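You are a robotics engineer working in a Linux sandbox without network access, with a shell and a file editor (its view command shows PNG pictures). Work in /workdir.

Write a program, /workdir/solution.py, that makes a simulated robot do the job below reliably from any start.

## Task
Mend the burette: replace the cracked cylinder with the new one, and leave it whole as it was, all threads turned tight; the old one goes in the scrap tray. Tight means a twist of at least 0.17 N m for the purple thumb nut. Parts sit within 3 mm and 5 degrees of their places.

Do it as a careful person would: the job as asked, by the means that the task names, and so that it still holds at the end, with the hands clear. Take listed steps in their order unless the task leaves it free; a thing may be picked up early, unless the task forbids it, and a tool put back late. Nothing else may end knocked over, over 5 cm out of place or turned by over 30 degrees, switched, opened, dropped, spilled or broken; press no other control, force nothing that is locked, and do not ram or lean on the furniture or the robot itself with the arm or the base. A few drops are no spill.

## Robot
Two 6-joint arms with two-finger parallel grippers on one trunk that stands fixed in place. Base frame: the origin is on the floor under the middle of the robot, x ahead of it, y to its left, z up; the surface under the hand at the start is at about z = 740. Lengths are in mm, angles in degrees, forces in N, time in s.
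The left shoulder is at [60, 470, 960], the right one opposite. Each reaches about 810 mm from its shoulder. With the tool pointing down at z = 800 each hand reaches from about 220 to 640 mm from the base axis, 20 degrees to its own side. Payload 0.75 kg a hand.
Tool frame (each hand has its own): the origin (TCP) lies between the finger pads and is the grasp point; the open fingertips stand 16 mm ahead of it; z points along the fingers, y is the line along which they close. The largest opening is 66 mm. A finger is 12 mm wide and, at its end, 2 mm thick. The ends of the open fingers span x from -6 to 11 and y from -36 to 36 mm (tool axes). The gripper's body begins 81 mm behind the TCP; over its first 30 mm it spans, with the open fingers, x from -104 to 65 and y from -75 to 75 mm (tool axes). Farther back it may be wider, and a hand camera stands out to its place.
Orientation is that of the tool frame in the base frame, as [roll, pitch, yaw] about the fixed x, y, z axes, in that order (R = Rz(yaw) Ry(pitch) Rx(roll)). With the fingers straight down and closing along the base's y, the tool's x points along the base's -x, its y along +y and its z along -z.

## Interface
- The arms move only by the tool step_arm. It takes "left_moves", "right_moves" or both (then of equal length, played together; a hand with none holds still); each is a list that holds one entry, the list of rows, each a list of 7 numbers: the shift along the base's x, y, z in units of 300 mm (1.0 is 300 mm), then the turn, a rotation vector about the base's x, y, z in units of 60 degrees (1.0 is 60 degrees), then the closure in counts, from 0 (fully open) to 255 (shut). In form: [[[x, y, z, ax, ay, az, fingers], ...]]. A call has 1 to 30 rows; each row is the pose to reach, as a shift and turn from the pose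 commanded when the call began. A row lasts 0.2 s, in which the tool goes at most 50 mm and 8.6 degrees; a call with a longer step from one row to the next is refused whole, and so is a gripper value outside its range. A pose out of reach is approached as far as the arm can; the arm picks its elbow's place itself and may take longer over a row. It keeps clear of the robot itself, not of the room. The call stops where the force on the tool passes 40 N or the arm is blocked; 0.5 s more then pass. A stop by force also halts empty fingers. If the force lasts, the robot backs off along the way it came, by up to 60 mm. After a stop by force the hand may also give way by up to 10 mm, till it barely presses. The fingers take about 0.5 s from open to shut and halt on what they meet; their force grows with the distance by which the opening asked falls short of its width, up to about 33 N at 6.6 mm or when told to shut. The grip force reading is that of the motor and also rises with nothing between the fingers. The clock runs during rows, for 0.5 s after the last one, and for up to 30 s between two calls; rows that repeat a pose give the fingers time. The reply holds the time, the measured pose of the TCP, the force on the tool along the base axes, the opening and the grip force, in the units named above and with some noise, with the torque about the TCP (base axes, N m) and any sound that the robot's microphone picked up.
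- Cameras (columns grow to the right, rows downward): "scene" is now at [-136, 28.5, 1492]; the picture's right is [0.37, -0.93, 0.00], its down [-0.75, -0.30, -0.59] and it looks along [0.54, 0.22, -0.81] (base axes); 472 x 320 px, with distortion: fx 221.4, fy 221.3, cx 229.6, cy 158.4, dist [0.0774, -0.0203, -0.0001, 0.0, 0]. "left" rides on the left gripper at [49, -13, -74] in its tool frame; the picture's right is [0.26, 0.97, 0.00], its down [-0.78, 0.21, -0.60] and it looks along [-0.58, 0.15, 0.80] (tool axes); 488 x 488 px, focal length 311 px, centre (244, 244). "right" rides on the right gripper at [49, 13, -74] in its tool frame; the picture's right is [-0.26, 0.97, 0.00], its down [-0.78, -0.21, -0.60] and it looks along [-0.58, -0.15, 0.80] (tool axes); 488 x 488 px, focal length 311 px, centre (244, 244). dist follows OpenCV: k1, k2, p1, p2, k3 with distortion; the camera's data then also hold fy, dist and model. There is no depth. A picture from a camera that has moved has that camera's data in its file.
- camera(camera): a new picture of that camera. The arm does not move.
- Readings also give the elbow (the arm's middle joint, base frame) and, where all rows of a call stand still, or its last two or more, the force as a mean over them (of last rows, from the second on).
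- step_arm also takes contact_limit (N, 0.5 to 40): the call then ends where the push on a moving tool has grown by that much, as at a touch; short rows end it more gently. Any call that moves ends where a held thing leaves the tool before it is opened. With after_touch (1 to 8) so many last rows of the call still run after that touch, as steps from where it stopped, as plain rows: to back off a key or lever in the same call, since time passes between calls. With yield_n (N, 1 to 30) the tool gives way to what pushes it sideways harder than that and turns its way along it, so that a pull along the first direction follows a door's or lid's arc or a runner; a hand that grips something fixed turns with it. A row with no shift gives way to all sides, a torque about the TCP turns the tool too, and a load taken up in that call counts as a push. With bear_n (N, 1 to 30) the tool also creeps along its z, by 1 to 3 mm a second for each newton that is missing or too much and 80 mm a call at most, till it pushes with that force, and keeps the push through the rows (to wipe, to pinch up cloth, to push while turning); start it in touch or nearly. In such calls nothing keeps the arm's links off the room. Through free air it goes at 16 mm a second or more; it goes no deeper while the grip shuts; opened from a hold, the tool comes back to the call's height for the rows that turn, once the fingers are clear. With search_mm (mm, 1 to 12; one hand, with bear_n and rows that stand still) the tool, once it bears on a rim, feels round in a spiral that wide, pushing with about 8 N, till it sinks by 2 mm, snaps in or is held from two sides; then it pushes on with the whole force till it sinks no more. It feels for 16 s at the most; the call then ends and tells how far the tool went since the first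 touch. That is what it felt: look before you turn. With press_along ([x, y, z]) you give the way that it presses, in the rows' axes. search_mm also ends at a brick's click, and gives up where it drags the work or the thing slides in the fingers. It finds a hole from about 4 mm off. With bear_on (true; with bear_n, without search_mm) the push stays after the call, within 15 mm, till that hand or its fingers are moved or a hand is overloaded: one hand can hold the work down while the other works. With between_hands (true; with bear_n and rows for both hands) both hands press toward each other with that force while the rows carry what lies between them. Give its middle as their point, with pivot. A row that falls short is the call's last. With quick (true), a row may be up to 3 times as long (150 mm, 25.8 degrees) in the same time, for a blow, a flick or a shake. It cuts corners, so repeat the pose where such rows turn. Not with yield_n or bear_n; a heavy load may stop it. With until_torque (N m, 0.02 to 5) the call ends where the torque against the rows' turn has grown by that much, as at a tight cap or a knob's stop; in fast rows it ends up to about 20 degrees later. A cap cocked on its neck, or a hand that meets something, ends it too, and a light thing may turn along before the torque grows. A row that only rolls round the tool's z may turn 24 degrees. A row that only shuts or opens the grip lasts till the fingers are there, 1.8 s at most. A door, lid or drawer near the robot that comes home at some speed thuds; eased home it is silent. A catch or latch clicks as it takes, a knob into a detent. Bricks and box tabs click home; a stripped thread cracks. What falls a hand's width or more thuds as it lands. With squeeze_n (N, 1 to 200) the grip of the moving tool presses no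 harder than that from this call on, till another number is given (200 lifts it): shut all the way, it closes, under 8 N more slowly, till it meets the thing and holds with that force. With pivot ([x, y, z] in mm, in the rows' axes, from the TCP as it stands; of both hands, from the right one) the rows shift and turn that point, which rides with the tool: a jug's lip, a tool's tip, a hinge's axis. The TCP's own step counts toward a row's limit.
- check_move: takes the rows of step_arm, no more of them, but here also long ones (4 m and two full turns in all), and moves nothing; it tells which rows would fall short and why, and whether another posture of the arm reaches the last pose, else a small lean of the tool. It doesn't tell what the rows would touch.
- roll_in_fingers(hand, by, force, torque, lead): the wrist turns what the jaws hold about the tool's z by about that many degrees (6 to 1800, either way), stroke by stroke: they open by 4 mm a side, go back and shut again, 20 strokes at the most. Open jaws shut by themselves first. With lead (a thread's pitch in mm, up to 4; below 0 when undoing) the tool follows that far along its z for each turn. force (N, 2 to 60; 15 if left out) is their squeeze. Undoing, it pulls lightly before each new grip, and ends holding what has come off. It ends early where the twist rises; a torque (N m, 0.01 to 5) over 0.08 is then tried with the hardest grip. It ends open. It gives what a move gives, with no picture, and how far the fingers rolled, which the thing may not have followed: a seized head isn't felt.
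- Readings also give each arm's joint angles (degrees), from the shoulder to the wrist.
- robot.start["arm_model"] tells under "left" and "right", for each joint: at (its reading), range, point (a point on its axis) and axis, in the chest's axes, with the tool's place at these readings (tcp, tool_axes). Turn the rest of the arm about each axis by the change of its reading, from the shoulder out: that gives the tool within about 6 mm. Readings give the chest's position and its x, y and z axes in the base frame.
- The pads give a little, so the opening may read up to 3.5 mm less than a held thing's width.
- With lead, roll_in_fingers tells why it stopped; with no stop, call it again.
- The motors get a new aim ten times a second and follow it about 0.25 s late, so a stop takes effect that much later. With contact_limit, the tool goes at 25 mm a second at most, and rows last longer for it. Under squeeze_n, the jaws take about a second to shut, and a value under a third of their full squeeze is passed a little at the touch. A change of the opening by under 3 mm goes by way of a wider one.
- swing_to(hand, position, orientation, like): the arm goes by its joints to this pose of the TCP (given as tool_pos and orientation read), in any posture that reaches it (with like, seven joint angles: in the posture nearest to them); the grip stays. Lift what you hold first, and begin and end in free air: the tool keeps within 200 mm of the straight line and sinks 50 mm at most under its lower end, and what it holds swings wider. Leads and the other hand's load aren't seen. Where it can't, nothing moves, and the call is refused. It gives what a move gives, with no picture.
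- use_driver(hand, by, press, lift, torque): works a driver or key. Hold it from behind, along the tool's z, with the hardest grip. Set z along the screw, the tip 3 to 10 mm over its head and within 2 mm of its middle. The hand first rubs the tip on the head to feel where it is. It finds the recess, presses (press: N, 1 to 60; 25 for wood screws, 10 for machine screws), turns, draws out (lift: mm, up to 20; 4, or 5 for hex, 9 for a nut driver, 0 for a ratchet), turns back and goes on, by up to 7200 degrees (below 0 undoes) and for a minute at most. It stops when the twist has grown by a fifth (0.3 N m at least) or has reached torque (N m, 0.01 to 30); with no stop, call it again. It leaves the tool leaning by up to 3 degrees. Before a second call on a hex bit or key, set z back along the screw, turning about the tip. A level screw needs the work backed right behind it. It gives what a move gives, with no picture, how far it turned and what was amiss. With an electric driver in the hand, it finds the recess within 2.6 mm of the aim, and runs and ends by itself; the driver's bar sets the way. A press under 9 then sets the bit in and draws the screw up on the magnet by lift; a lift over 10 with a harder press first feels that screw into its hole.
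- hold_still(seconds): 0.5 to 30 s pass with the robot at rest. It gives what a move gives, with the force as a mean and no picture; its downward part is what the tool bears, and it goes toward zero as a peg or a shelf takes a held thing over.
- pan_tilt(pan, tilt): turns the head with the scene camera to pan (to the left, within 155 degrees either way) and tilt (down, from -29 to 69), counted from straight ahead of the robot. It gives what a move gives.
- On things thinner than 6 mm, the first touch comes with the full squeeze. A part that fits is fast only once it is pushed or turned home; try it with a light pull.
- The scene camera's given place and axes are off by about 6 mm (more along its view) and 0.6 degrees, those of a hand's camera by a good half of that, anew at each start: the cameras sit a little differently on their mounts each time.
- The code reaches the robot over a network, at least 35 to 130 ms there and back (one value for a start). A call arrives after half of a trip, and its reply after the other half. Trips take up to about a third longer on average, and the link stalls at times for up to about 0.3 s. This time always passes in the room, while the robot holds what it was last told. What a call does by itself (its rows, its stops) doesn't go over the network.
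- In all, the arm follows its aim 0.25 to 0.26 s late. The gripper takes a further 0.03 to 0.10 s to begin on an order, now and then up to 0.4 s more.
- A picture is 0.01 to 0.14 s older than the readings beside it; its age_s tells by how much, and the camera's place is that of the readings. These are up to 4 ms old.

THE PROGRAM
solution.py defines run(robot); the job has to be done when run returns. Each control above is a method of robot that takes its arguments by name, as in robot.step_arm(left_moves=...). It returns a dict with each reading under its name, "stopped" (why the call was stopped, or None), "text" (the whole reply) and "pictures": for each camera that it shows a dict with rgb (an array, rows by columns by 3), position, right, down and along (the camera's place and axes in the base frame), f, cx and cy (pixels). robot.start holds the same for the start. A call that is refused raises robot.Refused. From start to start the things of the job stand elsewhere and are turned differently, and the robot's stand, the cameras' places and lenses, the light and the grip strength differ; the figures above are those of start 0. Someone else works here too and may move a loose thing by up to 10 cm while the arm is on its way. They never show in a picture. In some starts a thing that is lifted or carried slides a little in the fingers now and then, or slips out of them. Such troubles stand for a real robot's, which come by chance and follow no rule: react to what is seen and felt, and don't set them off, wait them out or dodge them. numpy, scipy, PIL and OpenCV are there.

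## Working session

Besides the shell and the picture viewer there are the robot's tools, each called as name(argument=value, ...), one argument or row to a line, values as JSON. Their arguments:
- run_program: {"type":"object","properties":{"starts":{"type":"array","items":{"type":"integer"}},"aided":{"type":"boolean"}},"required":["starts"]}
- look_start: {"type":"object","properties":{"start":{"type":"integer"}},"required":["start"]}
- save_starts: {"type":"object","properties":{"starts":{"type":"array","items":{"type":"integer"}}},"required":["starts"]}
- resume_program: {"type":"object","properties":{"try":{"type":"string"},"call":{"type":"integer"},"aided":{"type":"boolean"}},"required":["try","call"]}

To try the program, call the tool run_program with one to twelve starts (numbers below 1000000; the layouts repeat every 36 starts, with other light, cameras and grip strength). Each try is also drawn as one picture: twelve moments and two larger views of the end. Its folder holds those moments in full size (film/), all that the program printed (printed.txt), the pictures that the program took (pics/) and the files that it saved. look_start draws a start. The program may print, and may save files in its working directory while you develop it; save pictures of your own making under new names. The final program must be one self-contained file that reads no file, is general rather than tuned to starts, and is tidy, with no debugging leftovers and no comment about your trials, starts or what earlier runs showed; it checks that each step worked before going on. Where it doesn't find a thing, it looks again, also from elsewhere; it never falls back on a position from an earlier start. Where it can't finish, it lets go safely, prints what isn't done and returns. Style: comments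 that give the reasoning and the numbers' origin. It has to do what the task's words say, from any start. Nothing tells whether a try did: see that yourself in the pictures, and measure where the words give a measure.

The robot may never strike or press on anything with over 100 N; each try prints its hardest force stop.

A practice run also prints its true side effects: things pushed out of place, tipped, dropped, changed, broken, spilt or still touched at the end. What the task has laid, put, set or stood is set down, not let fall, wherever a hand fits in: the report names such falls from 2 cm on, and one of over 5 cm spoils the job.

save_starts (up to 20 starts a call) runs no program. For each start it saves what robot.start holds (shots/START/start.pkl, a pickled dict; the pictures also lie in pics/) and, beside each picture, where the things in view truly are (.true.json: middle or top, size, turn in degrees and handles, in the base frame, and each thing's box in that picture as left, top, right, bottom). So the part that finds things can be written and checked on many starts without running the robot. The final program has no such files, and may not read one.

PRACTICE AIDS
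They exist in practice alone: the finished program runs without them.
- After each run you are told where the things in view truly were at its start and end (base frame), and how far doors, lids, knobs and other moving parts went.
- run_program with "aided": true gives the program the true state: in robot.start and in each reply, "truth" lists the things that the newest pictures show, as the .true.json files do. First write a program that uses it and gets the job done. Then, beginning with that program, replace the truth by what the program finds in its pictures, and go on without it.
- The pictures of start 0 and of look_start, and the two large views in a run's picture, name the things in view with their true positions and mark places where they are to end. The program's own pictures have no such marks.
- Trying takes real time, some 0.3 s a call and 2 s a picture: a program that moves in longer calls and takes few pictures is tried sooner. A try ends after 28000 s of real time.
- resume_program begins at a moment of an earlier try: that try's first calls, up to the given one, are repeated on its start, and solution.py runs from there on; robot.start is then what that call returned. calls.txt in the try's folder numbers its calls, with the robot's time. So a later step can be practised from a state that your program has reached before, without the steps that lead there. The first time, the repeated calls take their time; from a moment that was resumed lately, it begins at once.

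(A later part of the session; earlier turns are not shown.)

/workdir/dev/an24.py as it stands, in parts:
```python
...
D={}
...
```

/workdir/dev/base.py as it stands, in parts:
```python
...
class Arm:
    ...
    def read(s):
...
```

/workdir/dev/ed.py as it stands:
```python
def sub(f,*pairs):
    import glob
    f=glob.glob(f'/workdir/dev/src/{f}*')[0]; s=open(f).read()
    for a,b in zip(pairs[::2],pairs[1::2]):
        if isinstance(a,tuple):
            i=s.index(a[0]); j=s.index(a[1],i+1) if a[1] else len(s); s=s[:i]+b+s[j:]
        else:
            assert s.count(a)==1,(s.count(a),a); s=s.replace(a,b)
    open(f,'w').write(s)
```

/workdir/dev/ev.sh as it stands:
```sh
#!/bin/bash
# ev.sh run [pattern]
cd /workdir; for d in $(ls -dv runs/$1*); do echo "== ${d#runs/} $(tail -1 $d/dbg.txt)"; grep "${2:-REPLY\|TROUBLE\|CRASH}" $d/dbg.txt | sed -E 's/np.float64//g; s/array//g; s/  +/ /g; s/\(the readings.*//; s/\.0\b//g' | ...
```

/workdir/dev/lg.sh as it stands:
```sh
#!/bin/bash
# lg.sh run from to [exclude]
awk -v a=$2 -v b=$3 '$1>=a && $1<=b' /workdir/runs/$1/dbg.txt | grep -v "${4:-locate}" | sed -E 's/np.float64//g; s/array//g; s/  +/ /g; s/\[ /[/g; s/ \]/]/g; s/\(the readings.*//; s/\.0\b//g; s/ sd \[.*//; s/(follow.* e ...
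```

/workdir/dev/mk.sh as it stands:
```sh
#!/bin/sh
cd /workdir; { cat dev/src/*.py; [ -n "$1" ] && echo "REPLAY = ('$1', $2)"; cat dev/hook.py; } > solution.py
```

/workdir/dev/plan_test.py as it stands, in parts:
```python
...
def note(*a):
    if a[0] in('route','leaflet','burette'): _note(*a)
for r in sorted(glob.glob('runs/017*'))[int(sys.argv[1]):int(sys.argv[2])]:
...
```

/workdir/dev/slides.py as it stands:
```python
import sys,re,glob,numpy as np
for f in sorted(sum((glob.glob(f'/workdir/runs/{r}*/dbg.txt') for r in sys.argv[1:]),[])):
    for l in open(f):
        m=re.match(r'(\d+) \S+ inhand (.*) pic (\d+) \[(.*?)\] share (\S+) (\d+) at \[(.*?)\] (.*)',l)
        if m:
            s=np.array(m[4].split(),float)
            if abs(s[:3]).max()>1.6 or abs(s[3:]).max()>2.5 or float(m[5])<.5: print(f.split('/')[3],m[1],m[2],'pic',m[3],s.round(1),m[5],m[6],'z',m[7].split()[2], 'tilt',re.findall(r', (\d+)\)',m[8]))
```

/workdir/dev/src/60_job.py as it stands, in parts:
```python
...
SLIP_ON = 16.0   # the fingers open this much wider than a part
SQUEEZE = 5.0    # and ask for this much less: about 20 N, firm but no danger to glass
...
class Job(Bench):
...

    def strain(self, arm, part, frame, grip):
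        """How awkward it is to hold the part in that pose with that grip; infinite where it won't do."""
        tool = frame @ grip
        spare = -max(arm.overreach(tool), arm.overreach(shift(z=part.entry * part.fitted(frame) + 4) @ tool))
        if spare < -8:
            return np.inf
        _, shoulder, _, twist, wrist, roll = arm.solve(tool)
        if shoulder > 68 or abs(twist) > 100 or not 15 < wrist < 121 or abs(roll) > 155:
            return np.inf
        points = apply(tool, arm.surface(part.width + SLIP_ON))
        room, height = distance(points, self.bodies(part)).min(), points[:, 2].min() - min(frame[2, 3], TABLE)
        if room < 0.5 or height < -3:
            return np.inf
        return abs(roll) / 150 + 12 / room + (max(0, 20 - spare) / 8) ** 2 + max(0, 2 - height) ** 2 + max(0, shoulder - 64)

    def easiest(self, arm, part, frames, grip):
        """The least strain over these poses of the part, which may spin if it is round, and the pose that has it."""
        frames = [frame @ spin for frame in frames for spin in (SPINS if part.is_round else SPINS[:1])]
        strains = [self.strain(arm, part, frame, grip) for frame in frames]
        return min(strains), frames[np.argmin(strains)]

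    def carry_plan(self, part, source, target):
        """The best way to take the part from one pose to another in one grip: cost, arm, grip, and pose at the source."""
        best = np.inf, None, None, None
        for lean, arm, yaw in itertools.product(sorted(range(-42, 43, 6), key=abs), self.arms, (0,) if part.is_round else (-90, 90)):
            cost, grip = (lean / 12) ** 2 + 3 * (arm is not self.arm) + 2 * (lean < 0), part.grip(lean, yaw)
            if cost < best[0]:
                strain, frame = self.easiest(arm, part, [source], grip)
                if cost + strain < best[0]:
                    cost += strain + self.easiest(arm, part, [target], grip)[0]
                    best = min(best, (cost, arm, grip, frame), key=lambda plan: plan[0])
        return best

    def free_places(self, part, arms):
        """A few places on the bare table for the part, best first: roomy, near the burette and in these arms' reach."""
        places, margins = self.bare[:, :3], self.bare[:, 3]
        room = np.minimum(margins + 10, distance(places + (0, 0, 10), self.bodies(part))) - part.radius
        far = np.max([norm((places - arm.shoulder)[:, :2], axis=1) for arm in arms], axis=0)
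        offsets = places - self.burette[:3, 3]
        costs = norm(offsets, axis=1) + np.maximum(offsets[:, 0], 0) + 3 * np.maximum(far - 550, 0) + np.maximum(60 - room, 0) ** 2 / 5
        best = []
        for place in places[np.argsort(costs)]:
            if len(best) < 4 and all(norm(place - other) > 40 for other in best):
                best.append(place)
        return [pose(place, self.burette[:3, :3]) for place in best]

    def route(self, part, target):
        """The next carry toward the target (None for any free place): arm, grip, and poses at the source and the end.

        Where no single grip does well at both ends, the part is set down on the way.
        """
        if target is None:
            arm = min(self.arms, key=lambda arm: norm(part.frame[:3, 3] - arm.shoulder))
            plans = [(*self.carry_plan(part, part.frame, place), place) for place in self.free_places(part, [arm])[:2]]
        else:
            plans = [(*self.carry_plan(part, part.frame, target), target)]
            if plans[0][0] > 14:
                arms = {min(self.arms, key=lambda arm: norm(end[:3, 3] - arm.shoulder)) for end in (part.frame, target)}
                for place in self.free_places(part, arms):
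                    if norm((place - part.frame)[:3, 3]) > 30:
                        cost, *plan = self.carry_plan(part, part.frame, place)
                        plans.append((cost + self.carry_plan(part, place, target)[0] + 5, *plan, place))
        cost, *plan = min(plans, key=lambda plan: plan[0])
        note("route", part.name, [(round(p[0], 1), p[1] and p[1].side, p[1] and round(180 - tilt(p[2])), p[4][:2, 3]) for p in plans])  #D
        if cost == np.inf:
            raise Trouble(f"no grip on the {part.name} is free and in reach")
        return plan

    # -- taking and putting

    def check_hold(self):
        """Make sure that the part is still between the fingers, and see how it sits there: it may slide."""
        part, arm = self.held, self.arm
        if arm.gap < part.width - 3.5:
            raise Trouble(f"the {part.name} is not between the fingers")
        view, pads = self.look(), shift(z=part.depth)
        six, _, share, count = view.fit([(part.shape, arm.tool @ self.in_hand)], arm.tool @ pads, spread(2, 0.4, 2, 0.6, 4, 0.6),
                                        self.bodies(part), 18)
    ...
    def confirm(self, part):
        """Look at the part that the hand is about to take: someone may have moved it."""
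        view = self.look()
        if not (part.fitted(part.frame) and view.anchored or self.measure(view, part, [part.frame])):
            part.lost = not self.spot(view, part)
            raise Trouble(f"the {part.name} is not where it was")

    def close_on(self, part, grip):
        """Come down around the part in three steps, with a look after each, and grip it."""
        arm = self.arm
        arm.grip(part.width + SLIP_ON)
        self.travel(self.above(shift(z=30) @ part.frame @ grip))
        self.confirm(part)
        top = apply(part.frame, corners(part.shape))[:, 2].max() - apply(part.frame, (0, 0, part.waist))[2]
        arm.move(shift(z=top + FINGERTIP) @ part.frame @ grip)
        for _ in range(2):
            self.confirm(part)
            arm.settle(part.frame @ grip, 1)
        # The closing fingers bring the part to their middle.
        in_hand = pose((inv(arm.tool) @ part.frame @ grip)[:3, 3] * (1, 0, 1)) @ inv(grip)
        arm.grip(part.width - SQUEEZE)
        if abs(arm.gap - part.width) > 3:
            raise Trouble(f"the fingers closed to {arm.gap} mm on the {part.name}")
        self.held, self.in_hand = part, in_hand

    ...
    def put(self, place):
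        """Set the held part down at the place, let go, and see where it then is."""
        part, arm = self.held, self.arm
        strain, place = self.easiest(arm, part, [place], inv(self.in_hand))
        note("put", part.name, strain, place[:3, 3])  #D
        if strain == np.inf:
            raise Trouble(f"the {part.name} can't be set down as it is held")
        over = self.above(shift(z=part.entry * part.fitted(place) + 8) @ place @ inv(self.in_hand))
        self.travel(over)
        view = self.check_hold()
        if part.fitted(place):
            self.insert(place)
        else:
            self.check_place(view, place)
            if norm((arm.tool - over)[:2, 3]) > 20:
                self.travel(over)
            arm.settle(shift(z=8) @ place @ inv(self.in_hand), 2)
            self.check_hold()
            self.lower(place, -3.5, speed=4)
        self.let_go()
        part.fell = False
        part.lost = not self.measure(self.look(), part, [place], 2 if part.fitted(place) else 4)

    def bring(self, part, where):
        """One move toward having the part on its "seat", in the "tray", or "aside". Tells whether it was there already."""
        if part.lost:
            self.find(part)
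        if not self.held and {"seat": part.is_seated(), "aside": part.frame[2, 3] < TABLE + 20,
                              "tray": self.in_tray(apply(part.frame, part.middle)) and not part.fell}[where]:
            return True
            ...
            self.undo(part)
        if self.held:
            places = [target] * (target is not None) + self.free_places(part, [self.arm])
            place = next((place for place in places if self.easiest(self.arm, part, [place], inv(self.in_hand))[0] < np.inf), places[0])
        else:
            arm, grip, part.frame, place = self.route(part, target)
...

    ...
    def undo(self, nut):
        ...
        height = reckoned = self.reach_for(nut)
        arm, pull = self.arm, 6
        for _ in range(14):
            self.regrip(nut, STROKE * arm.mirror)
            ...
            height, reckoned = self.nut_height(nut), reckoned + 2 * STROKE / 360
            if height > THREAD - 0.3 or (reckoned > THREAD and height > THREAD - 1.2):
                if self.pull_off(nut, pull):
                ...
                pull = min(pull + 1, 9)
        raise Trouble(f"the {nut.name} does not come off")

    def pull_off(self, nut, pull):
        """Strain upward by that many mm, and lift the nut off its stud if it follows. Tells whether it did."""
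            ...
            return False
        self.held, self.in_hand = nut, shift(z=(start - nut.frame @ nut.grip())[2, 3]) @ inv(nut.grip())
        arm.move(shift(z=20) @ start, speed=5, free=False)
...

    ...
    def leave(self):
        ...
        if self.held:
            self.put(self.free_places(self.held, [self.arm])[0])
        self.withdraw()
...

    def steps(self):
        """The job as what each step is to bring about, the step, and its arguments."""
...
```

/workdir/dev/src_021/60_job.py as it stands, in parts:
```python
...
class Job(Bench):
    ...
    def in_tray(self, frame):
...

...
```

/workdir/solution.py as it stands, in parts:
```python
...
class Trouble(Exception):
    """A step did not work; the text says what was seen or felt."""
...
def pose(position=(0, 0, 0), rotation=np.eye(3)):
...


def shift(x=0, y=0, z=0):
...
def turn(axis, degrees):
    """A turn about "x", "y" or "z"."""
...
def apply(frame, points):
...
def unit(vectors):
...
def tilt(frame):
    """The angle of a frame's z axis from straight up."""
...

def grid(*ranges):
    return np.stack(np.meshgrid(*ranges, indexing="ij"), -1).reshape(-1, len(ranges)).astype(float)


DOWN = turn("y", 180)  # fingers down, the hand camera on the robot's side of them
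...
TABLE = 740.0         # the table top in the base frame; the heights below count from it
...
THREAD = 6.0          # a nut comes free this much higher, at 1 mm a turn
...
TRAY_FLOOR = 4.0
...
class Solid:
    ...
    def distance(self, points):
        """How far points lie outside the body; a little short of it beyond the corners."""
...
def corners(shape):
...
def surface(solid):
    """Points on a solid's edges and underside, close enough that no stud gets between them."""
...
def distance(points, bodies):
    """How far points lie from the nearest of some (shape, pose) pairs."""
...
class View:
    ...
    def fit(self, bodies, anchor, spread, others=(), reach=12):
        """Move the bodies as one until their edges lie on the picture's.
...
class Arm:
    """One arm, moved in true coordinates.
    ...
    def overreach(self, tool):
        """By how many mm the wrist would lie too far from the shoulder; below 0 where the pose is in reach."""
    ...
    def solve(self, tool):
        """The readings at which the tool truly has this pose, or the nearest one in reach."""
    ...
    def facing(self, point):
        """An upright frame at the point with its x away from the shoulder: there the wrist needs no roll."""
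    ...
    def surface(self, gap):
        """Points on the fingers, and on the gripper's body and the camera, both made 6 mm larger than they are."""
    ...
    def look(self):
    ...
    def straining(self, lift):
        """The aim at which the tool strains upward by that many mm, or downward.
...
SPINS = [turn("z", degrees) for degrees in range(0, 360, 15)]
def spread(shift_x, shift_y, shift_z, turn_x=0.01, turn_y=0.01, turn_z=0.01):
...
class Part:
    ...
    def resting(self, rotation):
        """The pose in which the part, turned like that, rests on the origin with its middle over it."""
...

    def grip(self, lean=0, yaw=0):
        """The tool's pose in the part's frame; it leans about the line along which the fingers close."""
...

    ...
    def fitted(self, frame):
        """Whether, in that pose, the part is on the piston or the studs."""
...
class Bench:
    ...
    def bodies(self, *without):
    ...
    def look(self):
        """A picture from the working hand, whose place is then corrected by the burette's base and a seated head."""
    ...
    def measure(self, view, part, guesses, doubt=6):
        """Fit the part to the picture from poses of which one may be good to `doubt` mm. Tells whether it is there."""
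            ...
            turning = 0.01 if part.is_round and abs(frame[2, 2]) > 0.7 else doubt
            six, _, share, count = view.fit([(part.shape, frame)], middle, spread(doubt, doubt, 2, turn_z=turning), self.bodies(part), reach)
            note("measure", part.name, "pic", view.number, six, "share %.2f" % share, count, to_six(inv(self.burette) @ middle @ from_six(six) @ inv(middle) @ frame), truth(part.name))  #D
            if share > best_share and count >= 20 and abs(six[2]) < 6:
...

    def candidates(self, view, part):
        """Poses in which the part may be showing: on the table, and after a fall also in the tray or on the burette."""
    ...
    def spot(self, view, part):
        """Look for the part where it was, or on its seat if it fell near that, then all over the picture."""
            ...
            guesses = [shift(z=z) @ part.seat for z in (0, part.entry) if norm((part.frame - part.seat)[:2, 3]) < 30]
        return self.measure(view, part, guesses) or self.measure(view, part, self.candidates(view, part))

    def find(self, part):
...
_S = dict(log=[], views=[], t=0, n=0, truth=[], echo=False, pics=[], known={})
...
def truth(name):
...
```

```bash
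cd /workdir && dev/ev.sh 022 "REPLY\|TROUBLE\|CRASH\| pull \|scale pic" 110; python3 dev/slides.py 022; python3 dev/an24.py 022
```

```text
== 022_start1 474 826s real 1032.15 cpu 57.18 pics 130
50 114s pull 6 rise 7.23 F [14.7, 17.1, -1.7] [([450, 64, 850], -90, 0), ([451, -23, 869], -3, 5)]
102 229s pull 6 rise 3.08 F [2.9, -2.7, -4.4] [([450, 63, 860], -22, 1), ([313, -21, 747], -120, 0)]
106 240s pull 7 rise 3.79 F [17.4, -20.2, -0.8] [([451, 64, 860], -63, 1), ([313, -21, 747], -120, 0)]
110 251s pull 8 rise 4.98 F [1.4, -1.7, -6.4] [([451, 63, 862], -106, 1), ([313, -21, 747], -120, 0)]
190 374s scale pic 65 None 179.11 [([450, 20, 798], 9, 0)]
206 401s scale pic 67 None 179.11 [([450, 20, 798], 120, 0)]
223 430s scale pic 69 129 179.11 [([450, 20, 798], -139, 0)]
234 451s scale pic 71 181 179.11 [([450, 20, 798], -88, 0)]
== 022_start3 426 845s real 1145.27 cpu 132.55 pics 120
49 113s pull 6 rise 9.78 F [15.3, -14.7, -1.8] [([450, 164, 850], -90, 0), ([451, 75, 867], -20, 1)]
85 235s pull 6 rise 0.1 F [8.2, -7.6, -10.4] [([450, 164, 856], 26, 0), ([299, 111, 747], 29, 0)]
89 247s pull 7 rise 5.35 F [1.2, -1.7, -5.8] [([451, 163, 862], -14, 1), ([299, 111, 747], 29, 0)]
174 383s scale pic 58 None 179.51 [([450, 120, 798], 34, 0)]
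185 405s scale pic 60 None 179.51 [([450, 120, 798], 144, 0)]
196 426s scale pic 62 161 179.51 [([450, 120, 798], -108, 0)]
211 451s scale pic 64 180 179.51 [([450, 120, 798], -89, 0)]
== 022_start9 457 784s real 1018.82 cpu 64.38 pics 114
41 93s pull 6 rise -0.1 F [6.5, 4.8, -13.4] [([450, -36, 850], -90, 0), ([450, -124, 856], 28, 0)]
45 104s pull 7 rise 10.06 F [12.8, 13.1, -1.3] [([450, -36, 850], -90, 0), ([451, -123, 867], -11, 1)]
90 210s pull 6 rise 0.22 F [7.7, 9.6, -3.5] [([450, -36, 857], -53, 2), ([309, -121, 747], -119, 0)]
95 222s pull 7 rise 1.44 F [6, 6.2, -4.9] [([450, -36, 858], -94, 1), ([309, -121, 747], -119, 0)]
100 234s pull 8 rise 8.01 F [21.4, 24.5, 0.8] [([451, -35, 865], -138, 2), ([309, -121, 747], -119, 0)]
177 353s scale pic 61 None 179.17 [([450, -80, 798], 35, 0)]
193 381s scale pic 63 None 179.17 [([450, -80, 798], 145, 0)]
211 412s scale pic 65 158 179.17 [([450, -80, 798], -110, 0)]
228 440s scale pic 67 181 179.17 [([450, -80, 798], -89, 0)]
== 022_start12 394 723s real 953.11 cpu 77.43 pics 114
43 104s pull 6 rise 5.81 F [-0.7, 0.1, -6.9] [([500, 214, 850], -90, 0), ([501, 125, 863], -15, 1)]
81 199s pull 6 rise 4 F [9.3, -5, -6.1] [([501, 214, 860], -16, 1), ([361, 117, 747], 150, 0)]
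158 340s scale pic 58 None -179.86 [([500, 170, 798], 46, 0)]
174 368s scale pic 60 None -179.86 [([500, 169, 798], 157, 0)]
185 389s scale pic 62 176 -179.86 [([500, 170, 798], -93, 0)]
195 407s scale pic 64 179 -179.86 [([501, 170, 798], -90, 0)]
== 022_start13 401 688s real 946.94 cpu 55.75 pics 112
40 90s pull 6 rise 0 F [1.6, -2.5, -8.2] [([450, 214, 850], -90, 0), ([450, 126, 856], 20, 0)]
44 101s pull 7 rise 5.53 F [-0.2, -0.7, -6.5] [([450, 214, 850], -90, 0), ([451, 125, 862], -20, 1)]
89 199s pull 6 rise 4.84 F [-0.2, -0.3, -6.3] [([451, 213, 861], -16, 1), ([320, 236, 747], 128, 0)]
173 324s scale pic 59 None 179.54 [([450, 169, 798], 59, 0)]
184 344s scale pic 61 None 179.54 [([451, 170, 798], 169, 0)]
195 364s scale pic 63 187 179.54 [([450, 170, 798], -82, 0)]
212 392s scale pic 65 180 179.54 [([450, 170, 798], -89, 0)]
== 022_start17 418 761s real 1039.4 cpu 94.97 pics 120
41 99s pull 6 rise 7.24 F [16.7, -16.9, -0.9] [([450, 164, 850], -90, 0), ([451, 75, 864], -16, 1)]
76 182s pull 6 rise 0.1 F [13.3, -11.2, -5.7] [([450, 164, 856], 25, 0), ([319, 189, 747], 144, 0)]
80 193s pull 7 rise 3.52 F [-1.1, 1, -7.1] [([451, 164, 860], -17, 1), ([319, 189, 747], 144, 0)]
84 204s pull 8 rise 3.62 F [6.2, -5.3, -5.5] [([451, 164, 861], -60, 1), ([319, 189, 747], 144, 0)]
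88 215s pull 9 rise 8.66 F [1.2, -2.6, -6.3] [([451, 163, 865], -58, 1), ([319, 189, 747], 144, 0)]
177 376s scale pic 60 None -178.7 [([450, 120, 798], 131, 0)]
187 395s scale pic 62 151 -178.7 [([450, 119, 798], -119, 0)]
197 413s scale pic 64 181 -178.7 [([451, 120, 798], -90, 0)]
== 022_start18 395 712s real 966.89 cpu 61.5 pics 111
46 109s pull 6 rise 4.14 F [2.4, -0.2, -5.5] [([500, 214, 850], -90, 0), ([501, 126, 860], -15, 1)]
89 207s pull 6 rise 7.64 F [9.6, -6, -3.1] [([501, 213, 864], -16, 1), ([351, 148, 747], -136, 0)]
170 334s scale pic 58 None 179.56 [([500, 170, 798], 13, 0)]
181 355s scale pic 60 None 179.56 [([500, 170, 798], 124, 0)]
193 378s scale pic 62 143 179.56 [([500, 170, 798], -127, 0)]
204 398s scale pic 64 179 179.56 [([500, 170, 798], -90, 0)]
== 022_start27 468 812s real 1029.89 cpu 66.9 pics 131
43 98s pull 6 rise 0.1 F [-4.5, 3, -15.1] [([500, 214, 850], -90, 0), ([500, 126, 856], 26, 0)]
48 110s pull 7 rise 6.23 F [0.4, 0.7, -5.8] [([500, 214, 850], -90, 0), ([501, 125, 863], -14, 0)]
89 206s pull 6 rise 3.93 F [11.2, -5.6, -4.1] [([501, 214, 860], -17, 1), ([365, 108, 747], 164, 0)]
202 388s scale pic 70 None 179.51 [([500, 170, 798], 93, 0)]
215 412s scale pic 72 None 179.51 [([500, 169, 798], -157, 0)]
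227 434s scale pic 74 223 179.51 [([500, 169, 798], -48, 0)]
238 454s scale pic 76 177 179.51 [([500, 170, 798], -91, 0)]
375 663s TROUBLE the right thumb nut is not where it was
022_start1 52 right thumb nut pic 16 [ 0.   0.  -1.8 -0.2 -1.6 -0. ] 0.66 41 z 137.46 tilt ['0', '5']
022_start1 54 right thumb nut pic 17 [-0.8 -0.2  1.6 -0.4  3.4 -0. ] 0.84 74 z 73.41 tilt ['0', '3']
022_start1 157 cracked cylinder pic 52 [-0.6 -0.3  1.7 -0.   0.9 -0. ] 0.95 178 z 74.13 tilt ['0']
022_start1 159 cracked cylinder pic 53 [ 0.8  0.2 -2.1  0.1 -0.8 -0. ] 0.81 180 z 13.23 tilt ['1']
022_start13 136 cracked cylinder pic 45 [0.2 0.  2.2 0.  0.5 0. ] 0.86 154 z 73.02 tilt ['1']
022_start17 158 new cylinder pic 55 [-0.6  0.2  1.8  0.2  1.1 -0.1] 0.81 167 z 55.27 tilt ['0']
022_start17 165 new cylinder pic 56 [ 0.6 -0.2 -1.8 -0.1 -1.   0. ] 0.78 160 z 57.71 tilt ['1']
022_start27 165 cracked cylinder pic 57 [-0.8 -0.3  2.1 -0.   1.2  0. ] 0.92 200 z 86.05 tilt ['1']
022_start9 104 left thumb nut pic 34 [-0.6 -0.1  4.6 -0.   1.3  0. ] 0.78 66 z 69.24 tilt ['1', '0']
('cracked cylinder', 'table') 13 z [-0.55 -0.34  3.96  4.89  4.93] share [0.74 0.77 0.84] n 92.0
('new cylinder', 'seat') 39 z [27.66 28.05 28.55 28.77 28.93] share [0.74 0.77 0.86] n 118.0 xy [-1.11  0.01] [0.36 0.86]
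('new cylinder', 'table') 32 z [-1.05 -0.51  0.32  1.05  1.76] share [0.78 0.79 0.86] n 23.0
('scrap tray', 'table') 29 z [-17.33  -7.61  -0.54   2.56   4.69] share [0.43 0.57 0.85] n 20.0
('thumb nut', 'seat') 16 z [108.72 108.87 109.27 109.67 109.79] share [0.9  0.92 0.95] n 86.0 xy [-0.94 43.34] [ 0.51 44.84]
('thumb nut', 'table') 74 z [-0.84 -0.49  0.4   1.38  1.83] share [0.92 0.94 0.98] n 11.0
('valve head', 'seat') 8 z [88.05 88.1  88.24 88.33 88.34] share [0.85 0.86 0.89] n 212.0 xy [-0.04  0.01] [0.05 0.34]
('valve head', 'table') 33 z [-0.54  0.3   1.11  1.62  2.96] share [0.73 0.8  0.85] n 39.0
```

```bash
cd /workdir && grep -n "route cracked" runs/022_start13/dbg.txt | cut -c1-200; n=$(grep "put cracked" runs/022_start13/dbg.txt | tail -1 | cut -d' ' -f1); dev/lg.sh 022_start13 $n $((n+10)) "xx" 200
```

```text
165:123 253s route cracked cylinder [(np.float64(1.6), 'left', 0, array([359.95, -15.55]))]
134 269s follow left [460.1 172.1 855.5] err [-1.2 1.1 -2.0] F [-0.3, 0.5, -0.9] gap 28.4 
134 269s put cracked cylinder 0.6 [359.9 -15.5 738.7]
135 272s follow left [360.4 -16.5 871.2] err [0.0 -0.5 0.3] F [-9.9, 16.3, -3.1] gap 28.3 
136 272s locate left pic 45 [0.3 -0.3 0.5 0.0 0.0 -0.] share 0.9 30
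136 272s inhand cracked cylinder pic 45 [0.1 0.0 2.1 0.0 0.4 0.0] share 0.8 154 at [-100.2 -188.1 73.0 0.0 0.5 -44.8] [([351, -18, 842], -60, 1)]
136 272s measure left thumb nut pic 45 [0. 0. 0. 0. 0. 0.] share 0.0 0 [-146.0 -24.2 0.4 -0. -0. -90.] [([305, 146, 747], 123, 0), ([320, 236, 747], 128, 0)]
136 272s search 45 [(0.01, ([452., -138., 740.]))]
136 272s measure scrap tray pic 45 [-1.1 7.2 4.6 -0. 0. -0.2] share 0.8 142 [-101. -180.7 -0.5 0. 0. -90.0] [([350, -10, 754], -90, 0)]
137 275s follow left [360.8 -15.9 803.1] err [0.4 0.1 -1.8] F [1.9, -3.9, -1.5] gap 28.3 
138 275s locate left pic 46 [0. 0. 0. 0. 0. 0.] share 0.0 0
138 275s inhand cracked cylinder pic 46 [0. -0.0 -0.1 -0.1 0.0 0.0] share 0.7 139 at [-99.2 -187.6 5.0 0.2 -0.0 -44.7] [([351, -17, 774], -60, 0)]
139 278s follow left [361.8 -18.5 802.6] err [1.2 -2.5 9.3] F [1.9, -2.7, 5.8] gap 28.3 
140 278s locate left pic 47 [0. 0. 0. 0. 0. 0.] share 0.0 0
140 278s inhand cracked cylinder pic 47 [-0.0 0.0 -0.0 0.0 0.7 0.0] share 0.7 140 at [-98.4 -190.7 4.6 -0.2 0.0 -44.8] [([352, -20, 774], -60, 0)]
142 282s follow left [361.8 -16.8 836.0] err [-0.4 1. -2.1] F [-1, -0.6, -0.9] gap 46.3 
143 282s locate left pic 48 [0.2 0.2 -0.1 -0.0 0.0 -0.] share 1.0 1
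143 282s measure cracked cylinder pic 48 [1.6 -2.7 6.0 -0. 0. -0.] share 0.8 164 [-98.0 -190.7 4.8 -0. 0. -44.8] [([352, -20, 774], -60, 0)]
144 285s follow left [301.8 51.8 936.7] err [-0.7 -1.2 -4.9] F [7.1, -13.7, 0.4] gap 46.3 
```

```bash
cd /workdir && python3 - <<'E'
exec(open('dev/ed.py').read())
sub('50',
"""            six, _, share, count = view.fit([(part.shape, frame)], middle, spread(doubt, doubt, 2, turn_z=turning), self.bodies(part), reach)
""","""            # The height is fitted too, to take up the arm's error, except for the tray, which is seldom all in sight.
            doubts = spread(doubt, doubt, 0.01 if part is self.tray else 2, turn_z=turning)
            six, _, share, count = view.fit([(part.shape, frame)], middle, doubts, self.bodies(part), reach)
""",
"""    def grip(self, lean=0""",'''    def reversed(self):
        """The pose that it would have end for end."""
        place = pose(np.r_[apply(self.frame, self.middle)[:2], apply(self.frame, corners(self.shape))[:, 2].min()])
        return place @ self.resting(pose(rotation=self.frame[:3, :3]) @ DOWN)

    def alike(self, frame, any_way=False):
        """The poses that are as good as this one; any_way lets a part that isn't upright point anywhere."""
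        if not self.is_round:
            return [frame]
        if abs(frame[2, 2]) > 0.995:
            return [frame @ spin for spin in SPINS]
        middle = pose(apply(frame, self.middle))
        return [middle @ yaw @ inv(middle) @ frame @ spin for yaw in (SPINS if any_way else SPINS[:1]) for spin in SPINS[::12]]

    def grip(self, lean=0''',
"""        return self.measure(view, part, guesses) or self.measure(view, part, self.candidates(view, part))
""","""        if self.measure(view, part, guesses):
            return True
        before = part.frame
        if not self.measure(view, part, self.candidates(view, part)):
            return False
        if part is self.new and tilt(part.frame) > 45:
            # Its ends look alike, but it topples away from where its foot lands, and then rolls without turning.
            way = before[:3, 2] if tilt(before) > 45 else apply(part.frame, part.middle) - before[:3, 3]
            if part.frame[:3, 2] @ np.r_[unit(way[:2]), 1] < 0:
                part.frame = part.reversed()
        return True
""")
sub('60',
("    def strain(","    def free_places"),'''    def strain(self, arm, part, frame, grip):
        """How awkward it is to hold the part in that pose with that grip; infinite where it won't do."""
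        tool = frame @ grip
        slant = 180 - tilt(tool)
        if slant > 50:
            return np.inf
        spare = -max(arm.overreach(tool), arm.overreach(shift(z=part.entry * part.fitted(frame) + 4) @ tool))
        if spare < -8:
            return np.inf
        _, shoulder, _, twist, wrist, roll = arm.solve(tool)
        if shoulder > 68 or abs(twist) > 100 or not 15 < wrist < 121 or abs(roll) > 155:
            return np.inf
        points = apply(tool, arm.surface(part.width + SLIP_ON))
        room, height = distance(points, self.bodies(part)).min(), points[:, 2].min() - min(frame[2, 3], TABLE)
        if room < 0.5 or height < -3:
            return np.inf
        return ((slant / 17) ** 2 + abs(roll) / 150 + 12 / room + (max(0, 20 - spare) / 8) ** 2
                + max(0, 2 - height) ** 2 + max(0, shoulder - 64))

    def easiest(self, arm, part, frames, grip):
        """The least strain over these poses of the part, and the pose that has it."""
        strains = [self.strain(arm, part, frame, grip) for frame in frames]
        return min(strains), frames[np.argmin(strains)]

    def carry_plan(self, part, source, target):
        """The best way to take the part from one pose to another in one grip: cost, arm, grip, and pose at the source."""
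        best = np.inf, None, None, None
        for lean, arm, yaw in itertools.product(sorted(range(-174, 181, 6), key=abs), self.arms, (0,) if part.is_round else (-90, 90)):
            cost, grip = 3 * (arm is not self.arm) + 2 * (lean < 0), part.grip(lean, yaw)
            slants = abs(abs(lean) - np.array([tilt(source), tilt(target)]))
            if slants.max() < 45 and cost + ((slants / 17) ** 2).sum() < best[0]:
                strain, frame = self.easiest(arm, part, part.alike(source), grip)
                if cost + strain < best[0]:
                    cost += strain + self.easiest(arm, part, part.alike(target, is_tipping(target)), grip)[0]
                    best = min(best, (cost, arm, grip, frame), key=lambda plan: plan[0])
        return best

''',
"""        if target is None:
            arm = min(self.arms, key=lambda arm: norm(part.frame[:3, 3] - arm.shoulder))
""","""        arm = min(self.arms, key=lambda arm: norm(part.frame[:3, 3] - arm.shoulder))
        if tilt(part.frame) > 45:
            # A toppled part is righted by quarter turns, whose last 10 degrees it does by its weight. Where the hand
            # can't lean that way, the part is first laid so that it can: with its top half toward the shoulder.
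            plans = []
            for (by, extra), place in itertools.product(((80, 0), (0, 30)), self.free_places(part, [arm])[:3]):
                place = arm.facing(place[:3, 3]) @ part.resting(turn("z", 120) @ turn("y", tilt(part.frame) - by))
                cost, *plan = self.carry_plan(part, part.frame, place)
                plans.append((cost + extra, *plan, place))
        elif target is None:
""",
"self.easiest(arm, part, [place], inv(self.in_hand))\n","self.easiest(arm, part, part.alike(place, is_tipping(place)), inv(self.in_hand))\n",
"""        part.fell = False
        part.lost = not self.measure(self.look(), part, [place], 2 if part.fitted(place) else 4)
""","""        part.fell = tilt(place) > 5
        part.lost = is_tipping(place) or not self.measure(self.look(), part, [place], 2 if part.fitted(place) else 4)
""",
"""            places = [target] * (target is not None) + self.free_places(part, [self.arm])
            place = next((place for place in places if self.easiest(self.arm, part, [place], inv(self.in_hand))[0] < np.inf), places[0])
""","""            place = self.place_for_held(target)
""",
"""    # -- taking and putting
""",'''    def place_for_held(self, target=None):
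        """The target, if the held part can be put there with the grip that it is in; else a free place, upright if it may be."""
        part, arm = self.held, self.arm
        places = [place @ part.resting(turn("y", degrees)) for degrees, place
                  in itertools.product((0, 10, 100, 170), self.free_places(part, [arm]))]
        for place in places if target is None else (target, *places):
            if self.easiest(arm, part, part.alike(place, is_tipping(place)), inv(self.in_hand))[0] < np.inf:
                return place
        raise Trouble(f"the {part.name} can't be set down as it is held")

    # -- taking and putting
''',
"self.put(self.free_places(self.held, [self.arm])[0])","self.put(self.place_for_held())",
"""        if not (part.fitted(part.frame) and view.anchored or self.measure(view, part, [part.frame])):
            part.lost = not self.spot(view, part)
            raise Trouble(f"the {part.name} is not where it was")
""","""        # Only from close by does it show which way up a fallen nut lies.
        guesses = [part.frame, part.reversed()] if part.fell and part in self.nuts else [part.frame]
        if not (part.fitted(part.frame) and view.anchored or self.measure(view, part, guesses)):
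            part.lost = not self.spot(view, part)
            raise Trouble(f"the {part.name} is not where it was")
        if tilt(inv(guesses[0]) @ part.frame) > 30:
            raise Trouble(f"the {part.name} does not lie as it seemed to")
""",
"""            if norm((arm.tool - over)[:2, 3]) > 20:
""","""            if self.in_tray(place[:3, 3]):
                place = pose(apply(self.tray.frame, (0, 0, TRAY_FLOOR)), place[:3, :3])
            if norm((arm.tool - over)[:2, 3]) > 20:
""",
("        arm, pull = self.arm, 6","        for _ in range(14)"),"        arm = self.arm\n",
("            if height > THREAD - 0.3","        raise Trouble(f\"the {nut.name} does not come off"),"""            if (height > THREAD - 0.3 or (reckoned > THREAD and height > THREAD - 1.2)) and self.pull_off(nut):
                return
""",
("    def pull_off","        self.held, self.in_hand = nut"),'''    def pull_off(self, nut):
        """Pull with about 10 N, and lift the nut off its stud if it follows. Tells whether it did."""
        arm, start = self.arm, self.arm.tool
        arm.send([(arm.straining(7), nut.width - SQUEEZE)] * 4)
        note("pull", "rise", (arm.tool - start)[2, 3], "F", self.readings[arm.side + "_wrist_force"], truth("nut"))  #D
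        if (arm.tool - start)[2, 3] < 1.5:
            return False
''')
sub('10',"def grid(",'''def is_tipping(frame):
    """Whether a round part in this pose is neither on an end nor on its side."""
    return 5 < tilt(frame) % 90 < 85


def grid(''')
s=open('dev/src/60_job.py').read().replace(", is_tipping(place))",")").replace(", is_tipping(target))",")"); open('dev/src/60_job.py','w').write(s)
sub('50','def alike(self, frame, any_way=False):','def alike(self, frame):',"any_way lets a part that isn't upright point anywhere","a part that is left to tip over may point any way","SPINS if any_way else","SPINS if is_tipping(frame) else")
E
cat > dev/drop.py <<'E'

# ---- forced drops
_put, _send = Job.put, Arm.send
def put(self, place):
    if 'rng' not in _S:
        _S['rng'] = np.random.default_rng(int(abs(sum(_S['start']['left_tool_pos']) + sum(_S['start']['left_wrist_force'])) * 10) + SEED); _S['dropped'] = set()
    key = (self.held.name, self.held.fitted(place))
    if key not in _S['dropped'] and not self.held.fell:
        _S['dropped'].add(key)
        if _S['rng'].random() < CHANCE(*key): _S['drop'] = _S['rng'].random()
    return _put(self, place)
def send(self, steps, **o):
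    if 'drop' in _S:
        f = _S.pop('drop'); k = 1 + int(f * (len(steps) - 3)); g = steps[k][1]; a = (steps[k][0] + steps[k - 1][0]) / 2
        note('FORCED DROP', f)
        return _send(self, [*steps[:k], (a, g), (a, g), (a, g + 10), (a, g + 10), (a, g + 10), (a, g), (a, g)]) or 'held thing left the tool'
    return _send(self, steps, **o)
Job.put, Arm.send = put, send
Job.tighten = lambda self, nut: True
Job.face_scale = lambda self: True
E
cat > dev/mkd.sh <<'E'
#!/bin/sh
# mkd.sh seed chance-expr [run call]
cd /workdir; dev/mk.sh $3 $4; { echo "SEED = $1"; echo "CHANCE = lambda name, seat: $2"; cat dev/drop.py; } >> solution.py
E
chmod +x dev/mkd.sh; dev/mkd.sh 0 "0.3 if 'nut' in name and not seat else 0.7"; sed -i 's/_note(\*a)$/_note(*a)/' dev/plan_test.py; python3 dev/plan_test.py 0 2 | sed -E 's/np.float64//g; s/array//g; s/  +/ /g' | cut -c1-150
```

```text
runs/017_start1
0 burette [455.32 26.18 740. 0. 0. -1. ] 0.97 31
0 leaflet 230.0 -30.0 0.0 0.69
0 route right thumb nut [((8.8), 'right', 12, ([315., -15.])), ((9.1), 'right', 12, ([300., 30.]))]
0 route left thumb nut [((6.9), 'left', 0, ([315., 75.])), ((7.2), 'left', 0, ([450., 180.]))]
0 route valve head [((3.3), 'left', 12, ([450., 240.])), ((3.4), 'left', 12, ([390., 225.]))]
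0 route cracked cylinder [((9.1), 'right', 24, ([ 536., -174.]))]
0 route new cylinder [((5.9), 'right', 24, ([455.32, 26.18]))]
0 route valve head [((6.3), 'left', 12, ([455.32, 26.18]))]
0 route left thumb nut [((2.2), 'left', 0, ([456.09, 70.17]))]
0 route right thumb nut [((5.0), 'left', 18, ([454.55, -17.82]))]
8.406193971633911
runs/017_start10
0 burette [444.12 118.62 740. 0. 0. 0.1 ] 0.85 44
0 leaflet 130.0 30.0 4.0 0.58
0 route right thumb nut [((6.7), 'left', 0, ([315., 45.])), ((6.7), 'left', 0, ([315., 195.]))]
0 route left thumb nut [((3.8), 'left', 0, ([315., 195.])), ((4.2), 'left', 0, ([300., 150.]))]
0 route valve head [((2.1), 'left', 0, ([420., 330.])), ((2.2), 'left', 0, ([360., 315.]))]
0 route cracked cylinder [((4.6), 'left', 18, ([408., -66.]))]
0 route new cylinder [((18.2), 'right', 42, ([444.12, 118.62])), ((14.1), 'right', 18, ([270., -30.])), ((14.3), 'right', 18, ([255., 15.])), ((13.8),
0 route new cylinder [((4.9), 'left', 6, ([444.12, 118.62]))]
0 route valve head [((2.1), 'left', 0, ([444.12, 118.62]))]
0 route left thumb nut [((2.0), 'left', 0, ([444.04, 162.62]))]
0 route right thumb nut [((1.9), 'left', 0, ([444.2 , 74.62]))]
10.464609861373901
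```

run_program(
  starts=[21,24,26,28,30,31],
  aided=true,
)

```text
start 21: the program ran to its end; ended at 810 s after 264 calls; force stops 0; side effects: none; picture: runs/023_start21/film.png
truly, at the start (base frame, mm): new cylinder middle [543.0, 304.0, 770.0], turned 32.0 degrees; valve head middle [450.0, 170.0, 841.0], turned -90.0 degrees; purple thumb nut middle [450.0, 214.0, 850.0], turned -90.0 degrees; purple thumb nut middle [450.0, 126.0, 850.0], turned -90.0 degrees; cracked cylinder middle [450.0, 170.0, 798.0], turned -90.0 degrees; scrap top [528.0, -53.0, 744.0], turned -109.0 degrees; scrap tray middle [528.0, -53.0, 754.0], turned -109.0 degrees
truly, at the end (base frame, mm): new cylinder middle [543.0, 304.0, 770.0], turned 32.0 degrees; valve head middle [383.0, 371.0, 753.0], turned -90.0 degrees; purple thumb nut middle [313.0, 219.0, 747.0], turned 133.0 degrees; purple thumb nut middle [314.0, 113.0, 747.0], turned 135.0 degrees; cracked cylinder middle [445.0, 168.0, 815.0], turned -76.0 degrees; scrap top [528.0, -53.0, 744.0], turned -109.0 degrees; folded purple works t-shirt middle [457.0, 655.0, 769.0], turned -89.0 degrees; folded purple works t-shirt middle [452.0, 657.0, 749.0], turned -91.0 degrees
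Trying again: the left arm was stopped: held thing left the tool.
Trying again: the cracked cylinder is not where it was.
Trying again: the cracked cylinder is nowhere to be seen.
Trying again: the cracked cylinder is nowhere to be seen.
Trying again: the cracked cylinder is nowhere to be seen.
Giving up: the cracked cylinder is nowhere to be seen. Not done: put the cracked cylinder in the scrap tray; fit the new cylinder; turn its scale to the front; put the valve head back; put the left thumb nut back and tighten it; put the right thumb nut back and tighten it.

start 24: the program ran to its end; ended at 619 s after 322 calls; force stops 0; side effects: none; picture: runs/023_start24/film.png
truly, at the start (base frame, mm): new cylinder middle [453.0, -116.0, 770.0], turned 58.0 degrees; valve head middle [450.0, 120.0, 841.0], turned -90.0 degrees; purple thumb nut middle [450.0, 164.0, 850.0], turned -90.0 degrees; purple thumb nut middle [450.0, 76.0, 850.0], turned -90.0 degrees; cracked cylinder middle [450.0, 120.0, 798.0], turned -90.0 degrees; scrap top [350.0, -60.0, 744.0], turned -90.0 degrees; scrap tray middle [350.0, -60.0, 754.0], turned -90.0 degrees; folded purple works t-shirt middle [457.0, 605.0, 769.0], turned -89.0 degrees; folded purple works t-shirt middle [452.0, 607.0, 749.0], turned -91.0 degrees; burette leaflet middle [724.0, 90.0, 873.0], turned -82.0 degrees
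truly, at the end (base frame, mm): new cylinder middle [450.0, 120.0, 798.0], turned 73.0 degrees; valve head middle [450.0, 120.0, 841.0], turned -90.0 degrees; purple thumb nut middle [449.0, 269.0, 753.0], turned -1.0 degrees; purple thumb nut middle [322.0, 207.0, 747.0], turned 136.0 degrees; cracked cylinder middle [350.0, -60.0, 774.0], turned -60.0 degrees; scrap top [350.0, -60.0, 744.0], turned -90.0 degrees; folded purple works t-shirt middle [457.0, 605.0, 769.0], turned -89.0 degrees; folded purple works t-shirt middle [452.0, 607.0, 749.0], turned -91.0 degrees; scrap tray middle [350.0, -60.0, 754.0], turned -90.0 degrees
Trying again: the left arm was stopped: held thing left the tool.
Trying again: the left arm was stopped: held thing left the tool.
Trying again: the left arm was stopped: held thing left the tool.
Trying again: the left thumb nut does not lie as it seemed to.
Trying again: the left thumb nut does not lie as it seemed to.
Trying again: the left thumb nut does not lie as it seemed to.
Giving up: the left thumb nut does not lie as it seemed to. Not done: put the left thumb nut back and tighten it; put the right thumb nut back and tighten it.

start 26: the program ran to its end; ended at 715 s after 417 calls; force stops 0; side effects: none; picture: runs/023_start26/film.png
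truly, at the start (base frame, mm): new cylinder middle [400.0, 142.0, 770.0], turned 99.0 degrees; valve head middle [450.0, 20.0, 841.0], turned -90.0 degrees; purple thumb nut middle [450.0, 64.0, 850.0], turned -90.0 degrees; purple thumb nut middle [450.0, -24.0, 850.0], turned -90.0 degrees; cracked cylinder middle [450.0, 20.0, 798.0], turned -90.0 degrees; scrap top [392.0, -113.0, 744.0], turned 160.0 degrees; scrap tray middle [392.0, -113.0, 754.0], turned 160.0 degrees; folded purple works t-shirt middle [457.0, 505.0, 769.0], turned -89.0 degrees; folded purple works t-shirt middle [452.0, 507.0, 749.0], turned -91.0 degrees
truly, at the end (base frame, mm): new cylinder middle [450.0, 20.0, 798.0], turned 61.0 degrees; valve head middle [450.0, 20.0, 841.0], turned -90.0 degrees; purple thumb nut middle [450.0, 64.0, 856.0], turned -178.0 degrees; purple thumb nut middle [450.0, -24.0, 856.0], turned -77.0 degrees; cracked cylinder middle [393.0, -112.0, 774.0], turned -125.0 degrees; scrap top [392.0, -113.0, 744.0], turned 160.0 degrees; folded purple works t-shirt middle [457.0, 505.0, 769.0], turned -89.0 degrees; folded purple works t-shirt middle [452.0, 507.0, 749.0], turned -91.0 degrees; scrap tray middle [392.0, -113.0, 754.0], turned 160.0 degrees
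Trying again: the left arm was stopped: held thing left the tool.
Trying again: the new cylinder does not go down to its seat.
Trying again: the left arm was stopped: held thing left the tool.
Trying again: the left arm was stopped: held thing left the tool.
Trying again: the right thumb nut does not lie as it seemed to.
Trying again: the right thumb nut does not lie as it seemed to.
The burette is mended.

start 28: the program ran to its end; ended at 343 s after 160 calls; force stops 0; side effects: none; picture: runs/023_start28/film.png
truly, at the start (base frame, mm): new cylinder middle [538.0, -3.0, 770.0], turned 117.0 degrees; valve head middle [450.0, 170.0, 841.0], turned -90.0 degrees; purple thumb nut middle [450.0, 214.0, 850.0], turned -90.0 degrees; purple thumb nut middle [450.0, 126.0, 850.0], turned -90.0 degrees; cracked cylinder middle [450.0, 170.0, 798.0], turned -90.0 degrees; scrap top [390.0, 11.0, 744.0], turned 90.0 degrees; scrap tray middle [390.0, 11.0, 754.0], turned 90.0 degrees; folded purple works t-shirt middle [457.0, 655.0, 769.0], turned -89.0 degrees; burette leaflet middle [731.0, 142.0, 873.0], turned -96.0 degrees; folded purple works t-shirt middle [452.0, 657.0, 749.0], turned -91.0 degrees
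truly, at the end (base frame, mm): new cylinder middle [587.0, 73.0, 755.0], turned -2.0 degrees; valve head middle [402.0, 376.0, 753.0], turned -90.0 degrees; purple thumb nut middle [312.0, 136.0, 747.0], turned 130.0 degrees; purple thumb nut middle [311.0, 229.0, 747.0], turned 135.0 degrees; cracked cylinder middle [390.0, 10.0, 774.0], turned -60.0 degrees; scrap top [390.0, 11.0, 744.0], turned 90.0 degrees; folded purple works t-shirt middle [457.0, 655.0, 769.0], turned -89.0 degrees; folded purple works t-shirt middle [452.0, 657.0, 749.0], turned -91.0 degrees
Trying again: the left arm was stopped: held thing left the tool.
Trying again: the left arm was stopped: held thing left the tool.
Trying again: no grip on the new cylinder is free and in reach.
Trying again: no grip on the new cylinder is free and in reach.
Trying again: no grip on the new cylinder is free and in reach.
Giving up: no grip on the new cylinder is free and in reach. Not done: fit the new cylinder; turn its scale to the front; put the valve head back; put the left thumb nut back and tighten it; put the right thumb nut back and tighten it.

start 30: the program ran to its end; ended at 532 s after 268 calls; force stops 0; side effects: none; picture: runs/023_start30/film.png
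truly, at the start (base frame, mm): new cylinder middle [354.0, 121.0, 770.0], turned -40.0 degrees; valve head middle [450.0, 170.0, 841.0], turned -90.0 degrees; purple thumb nut middle [450.0, 214.0, 850.0], turned -90.0 degrees; purple thumb nut middle [450.0, 126.0, 850.0], turned -90.0 degrees; cracked cylinder middle [450.0, 170.0, 798.0], turned -90.0 degrees; scrap top [350.0, -10.0, 744.0], turned -90.0 degrees; scrap tray middle [350.0, -10.0, 754.0], turned -90.0 degrees
truly, at the end (base frame, mm): new cylinder middle [450.0, 170.0, 798.0], turned -71.0 degrees; valve head middle [451.0, 169.0, 841.0], turned -90.0 degrees; purple thumb nut middle [432.0, 331.0, 753.0], turned -7.0 degrees; purple thumb nut middle [311.0, 223.0, 747.0], turned 133.0 degrees; cracked cylinder middle [350.0, -11.0, 774.0], turned -62.0 degrees; scrap top [350.0, -10.0, 744.0], turned -90.0 degrees; folded purple works t-shirt middle [457.0, 655.0, 769.0], turned -89.0 degrees; folded purple works t-shirt middle [452.0, 657.0, 749.0], turned -91.0 degrees
Trying again: the left arm was stopped: held thing left the tool.
Trying again: the left arm was stopped: held thing left the tool.
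Trying again: the left arm was stopped: held thing left the tool.
Trying again: the left thumb nut does not lie as it seemed to.
Trying again: the left thumb nut does not lie as it seemed to.
Trying again: the left thumb nut does not lie as it seemed to.
Giving up: the left thumb nut does not lie as it seemed to. Not done: put the left thumb nut back and tighten it; put the right thumb nut back and tighten it.

start 31: the program ran to its end; ended at 649 s after 362 calls; force stops 0; side effects: none; picture: runs/023_start31/film.png
truly, at the start (base frame, mm): new cylinder middle [489.0, -134.0, 770.0], turned 93.0 degrees; valve head middle [450.0, 120.0, 841.0], turned -90.0 degrees; purple thumb nut middle [450.0, 164.0, 850.0], turned -90.0 degrees; purple thumb nut middle [450.0, 76.0, 850.0], turned -90.0 degrees; cracked cylinder middle [450.0, 120.0, 798.0], turned -90.0 degrees; scrap top [415.0, -34.0, 744.0], turned 94.0 degrees; scrap tray middle [415.0, -34.0, 754.0], turned 94.0 degrees
truly, at the end (base frame, mm): new cylinder middle [450.0, 120.0, 798.0], turned 151.0 degrees; valve head middle [450.0, 119.0, 841.0], turned -90.0 degrees; purple thumb nut middle [450.0, 164.0, 856.0], turned -174.0 degrees; purple thumb nut middle [450.0, 76.0, 856.0], turned -177.0 degrees; cracked cylinder middle [415.0, -35.0, 774.0], turned -41.0 degrees; scrap top [415.0, -34.0, 744.0], turned 94.0 degrees; folded purple works t-shirt middle [457.0, 605.0, 769.0], turned -89.0 degrees; folded purple works t-shirt middle [452.0, 607.0, 749.0], turned -91.0 degrees
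Trying again: the left arm was stopped: held thing left the tool.
Trying again: the right arm was stopped: held thing left the tool.
Trying again: the left arm was stopped: held thing left the tool.
Trying again: the left arm was stopped: held thing left the tool.
The burette is mended.
```

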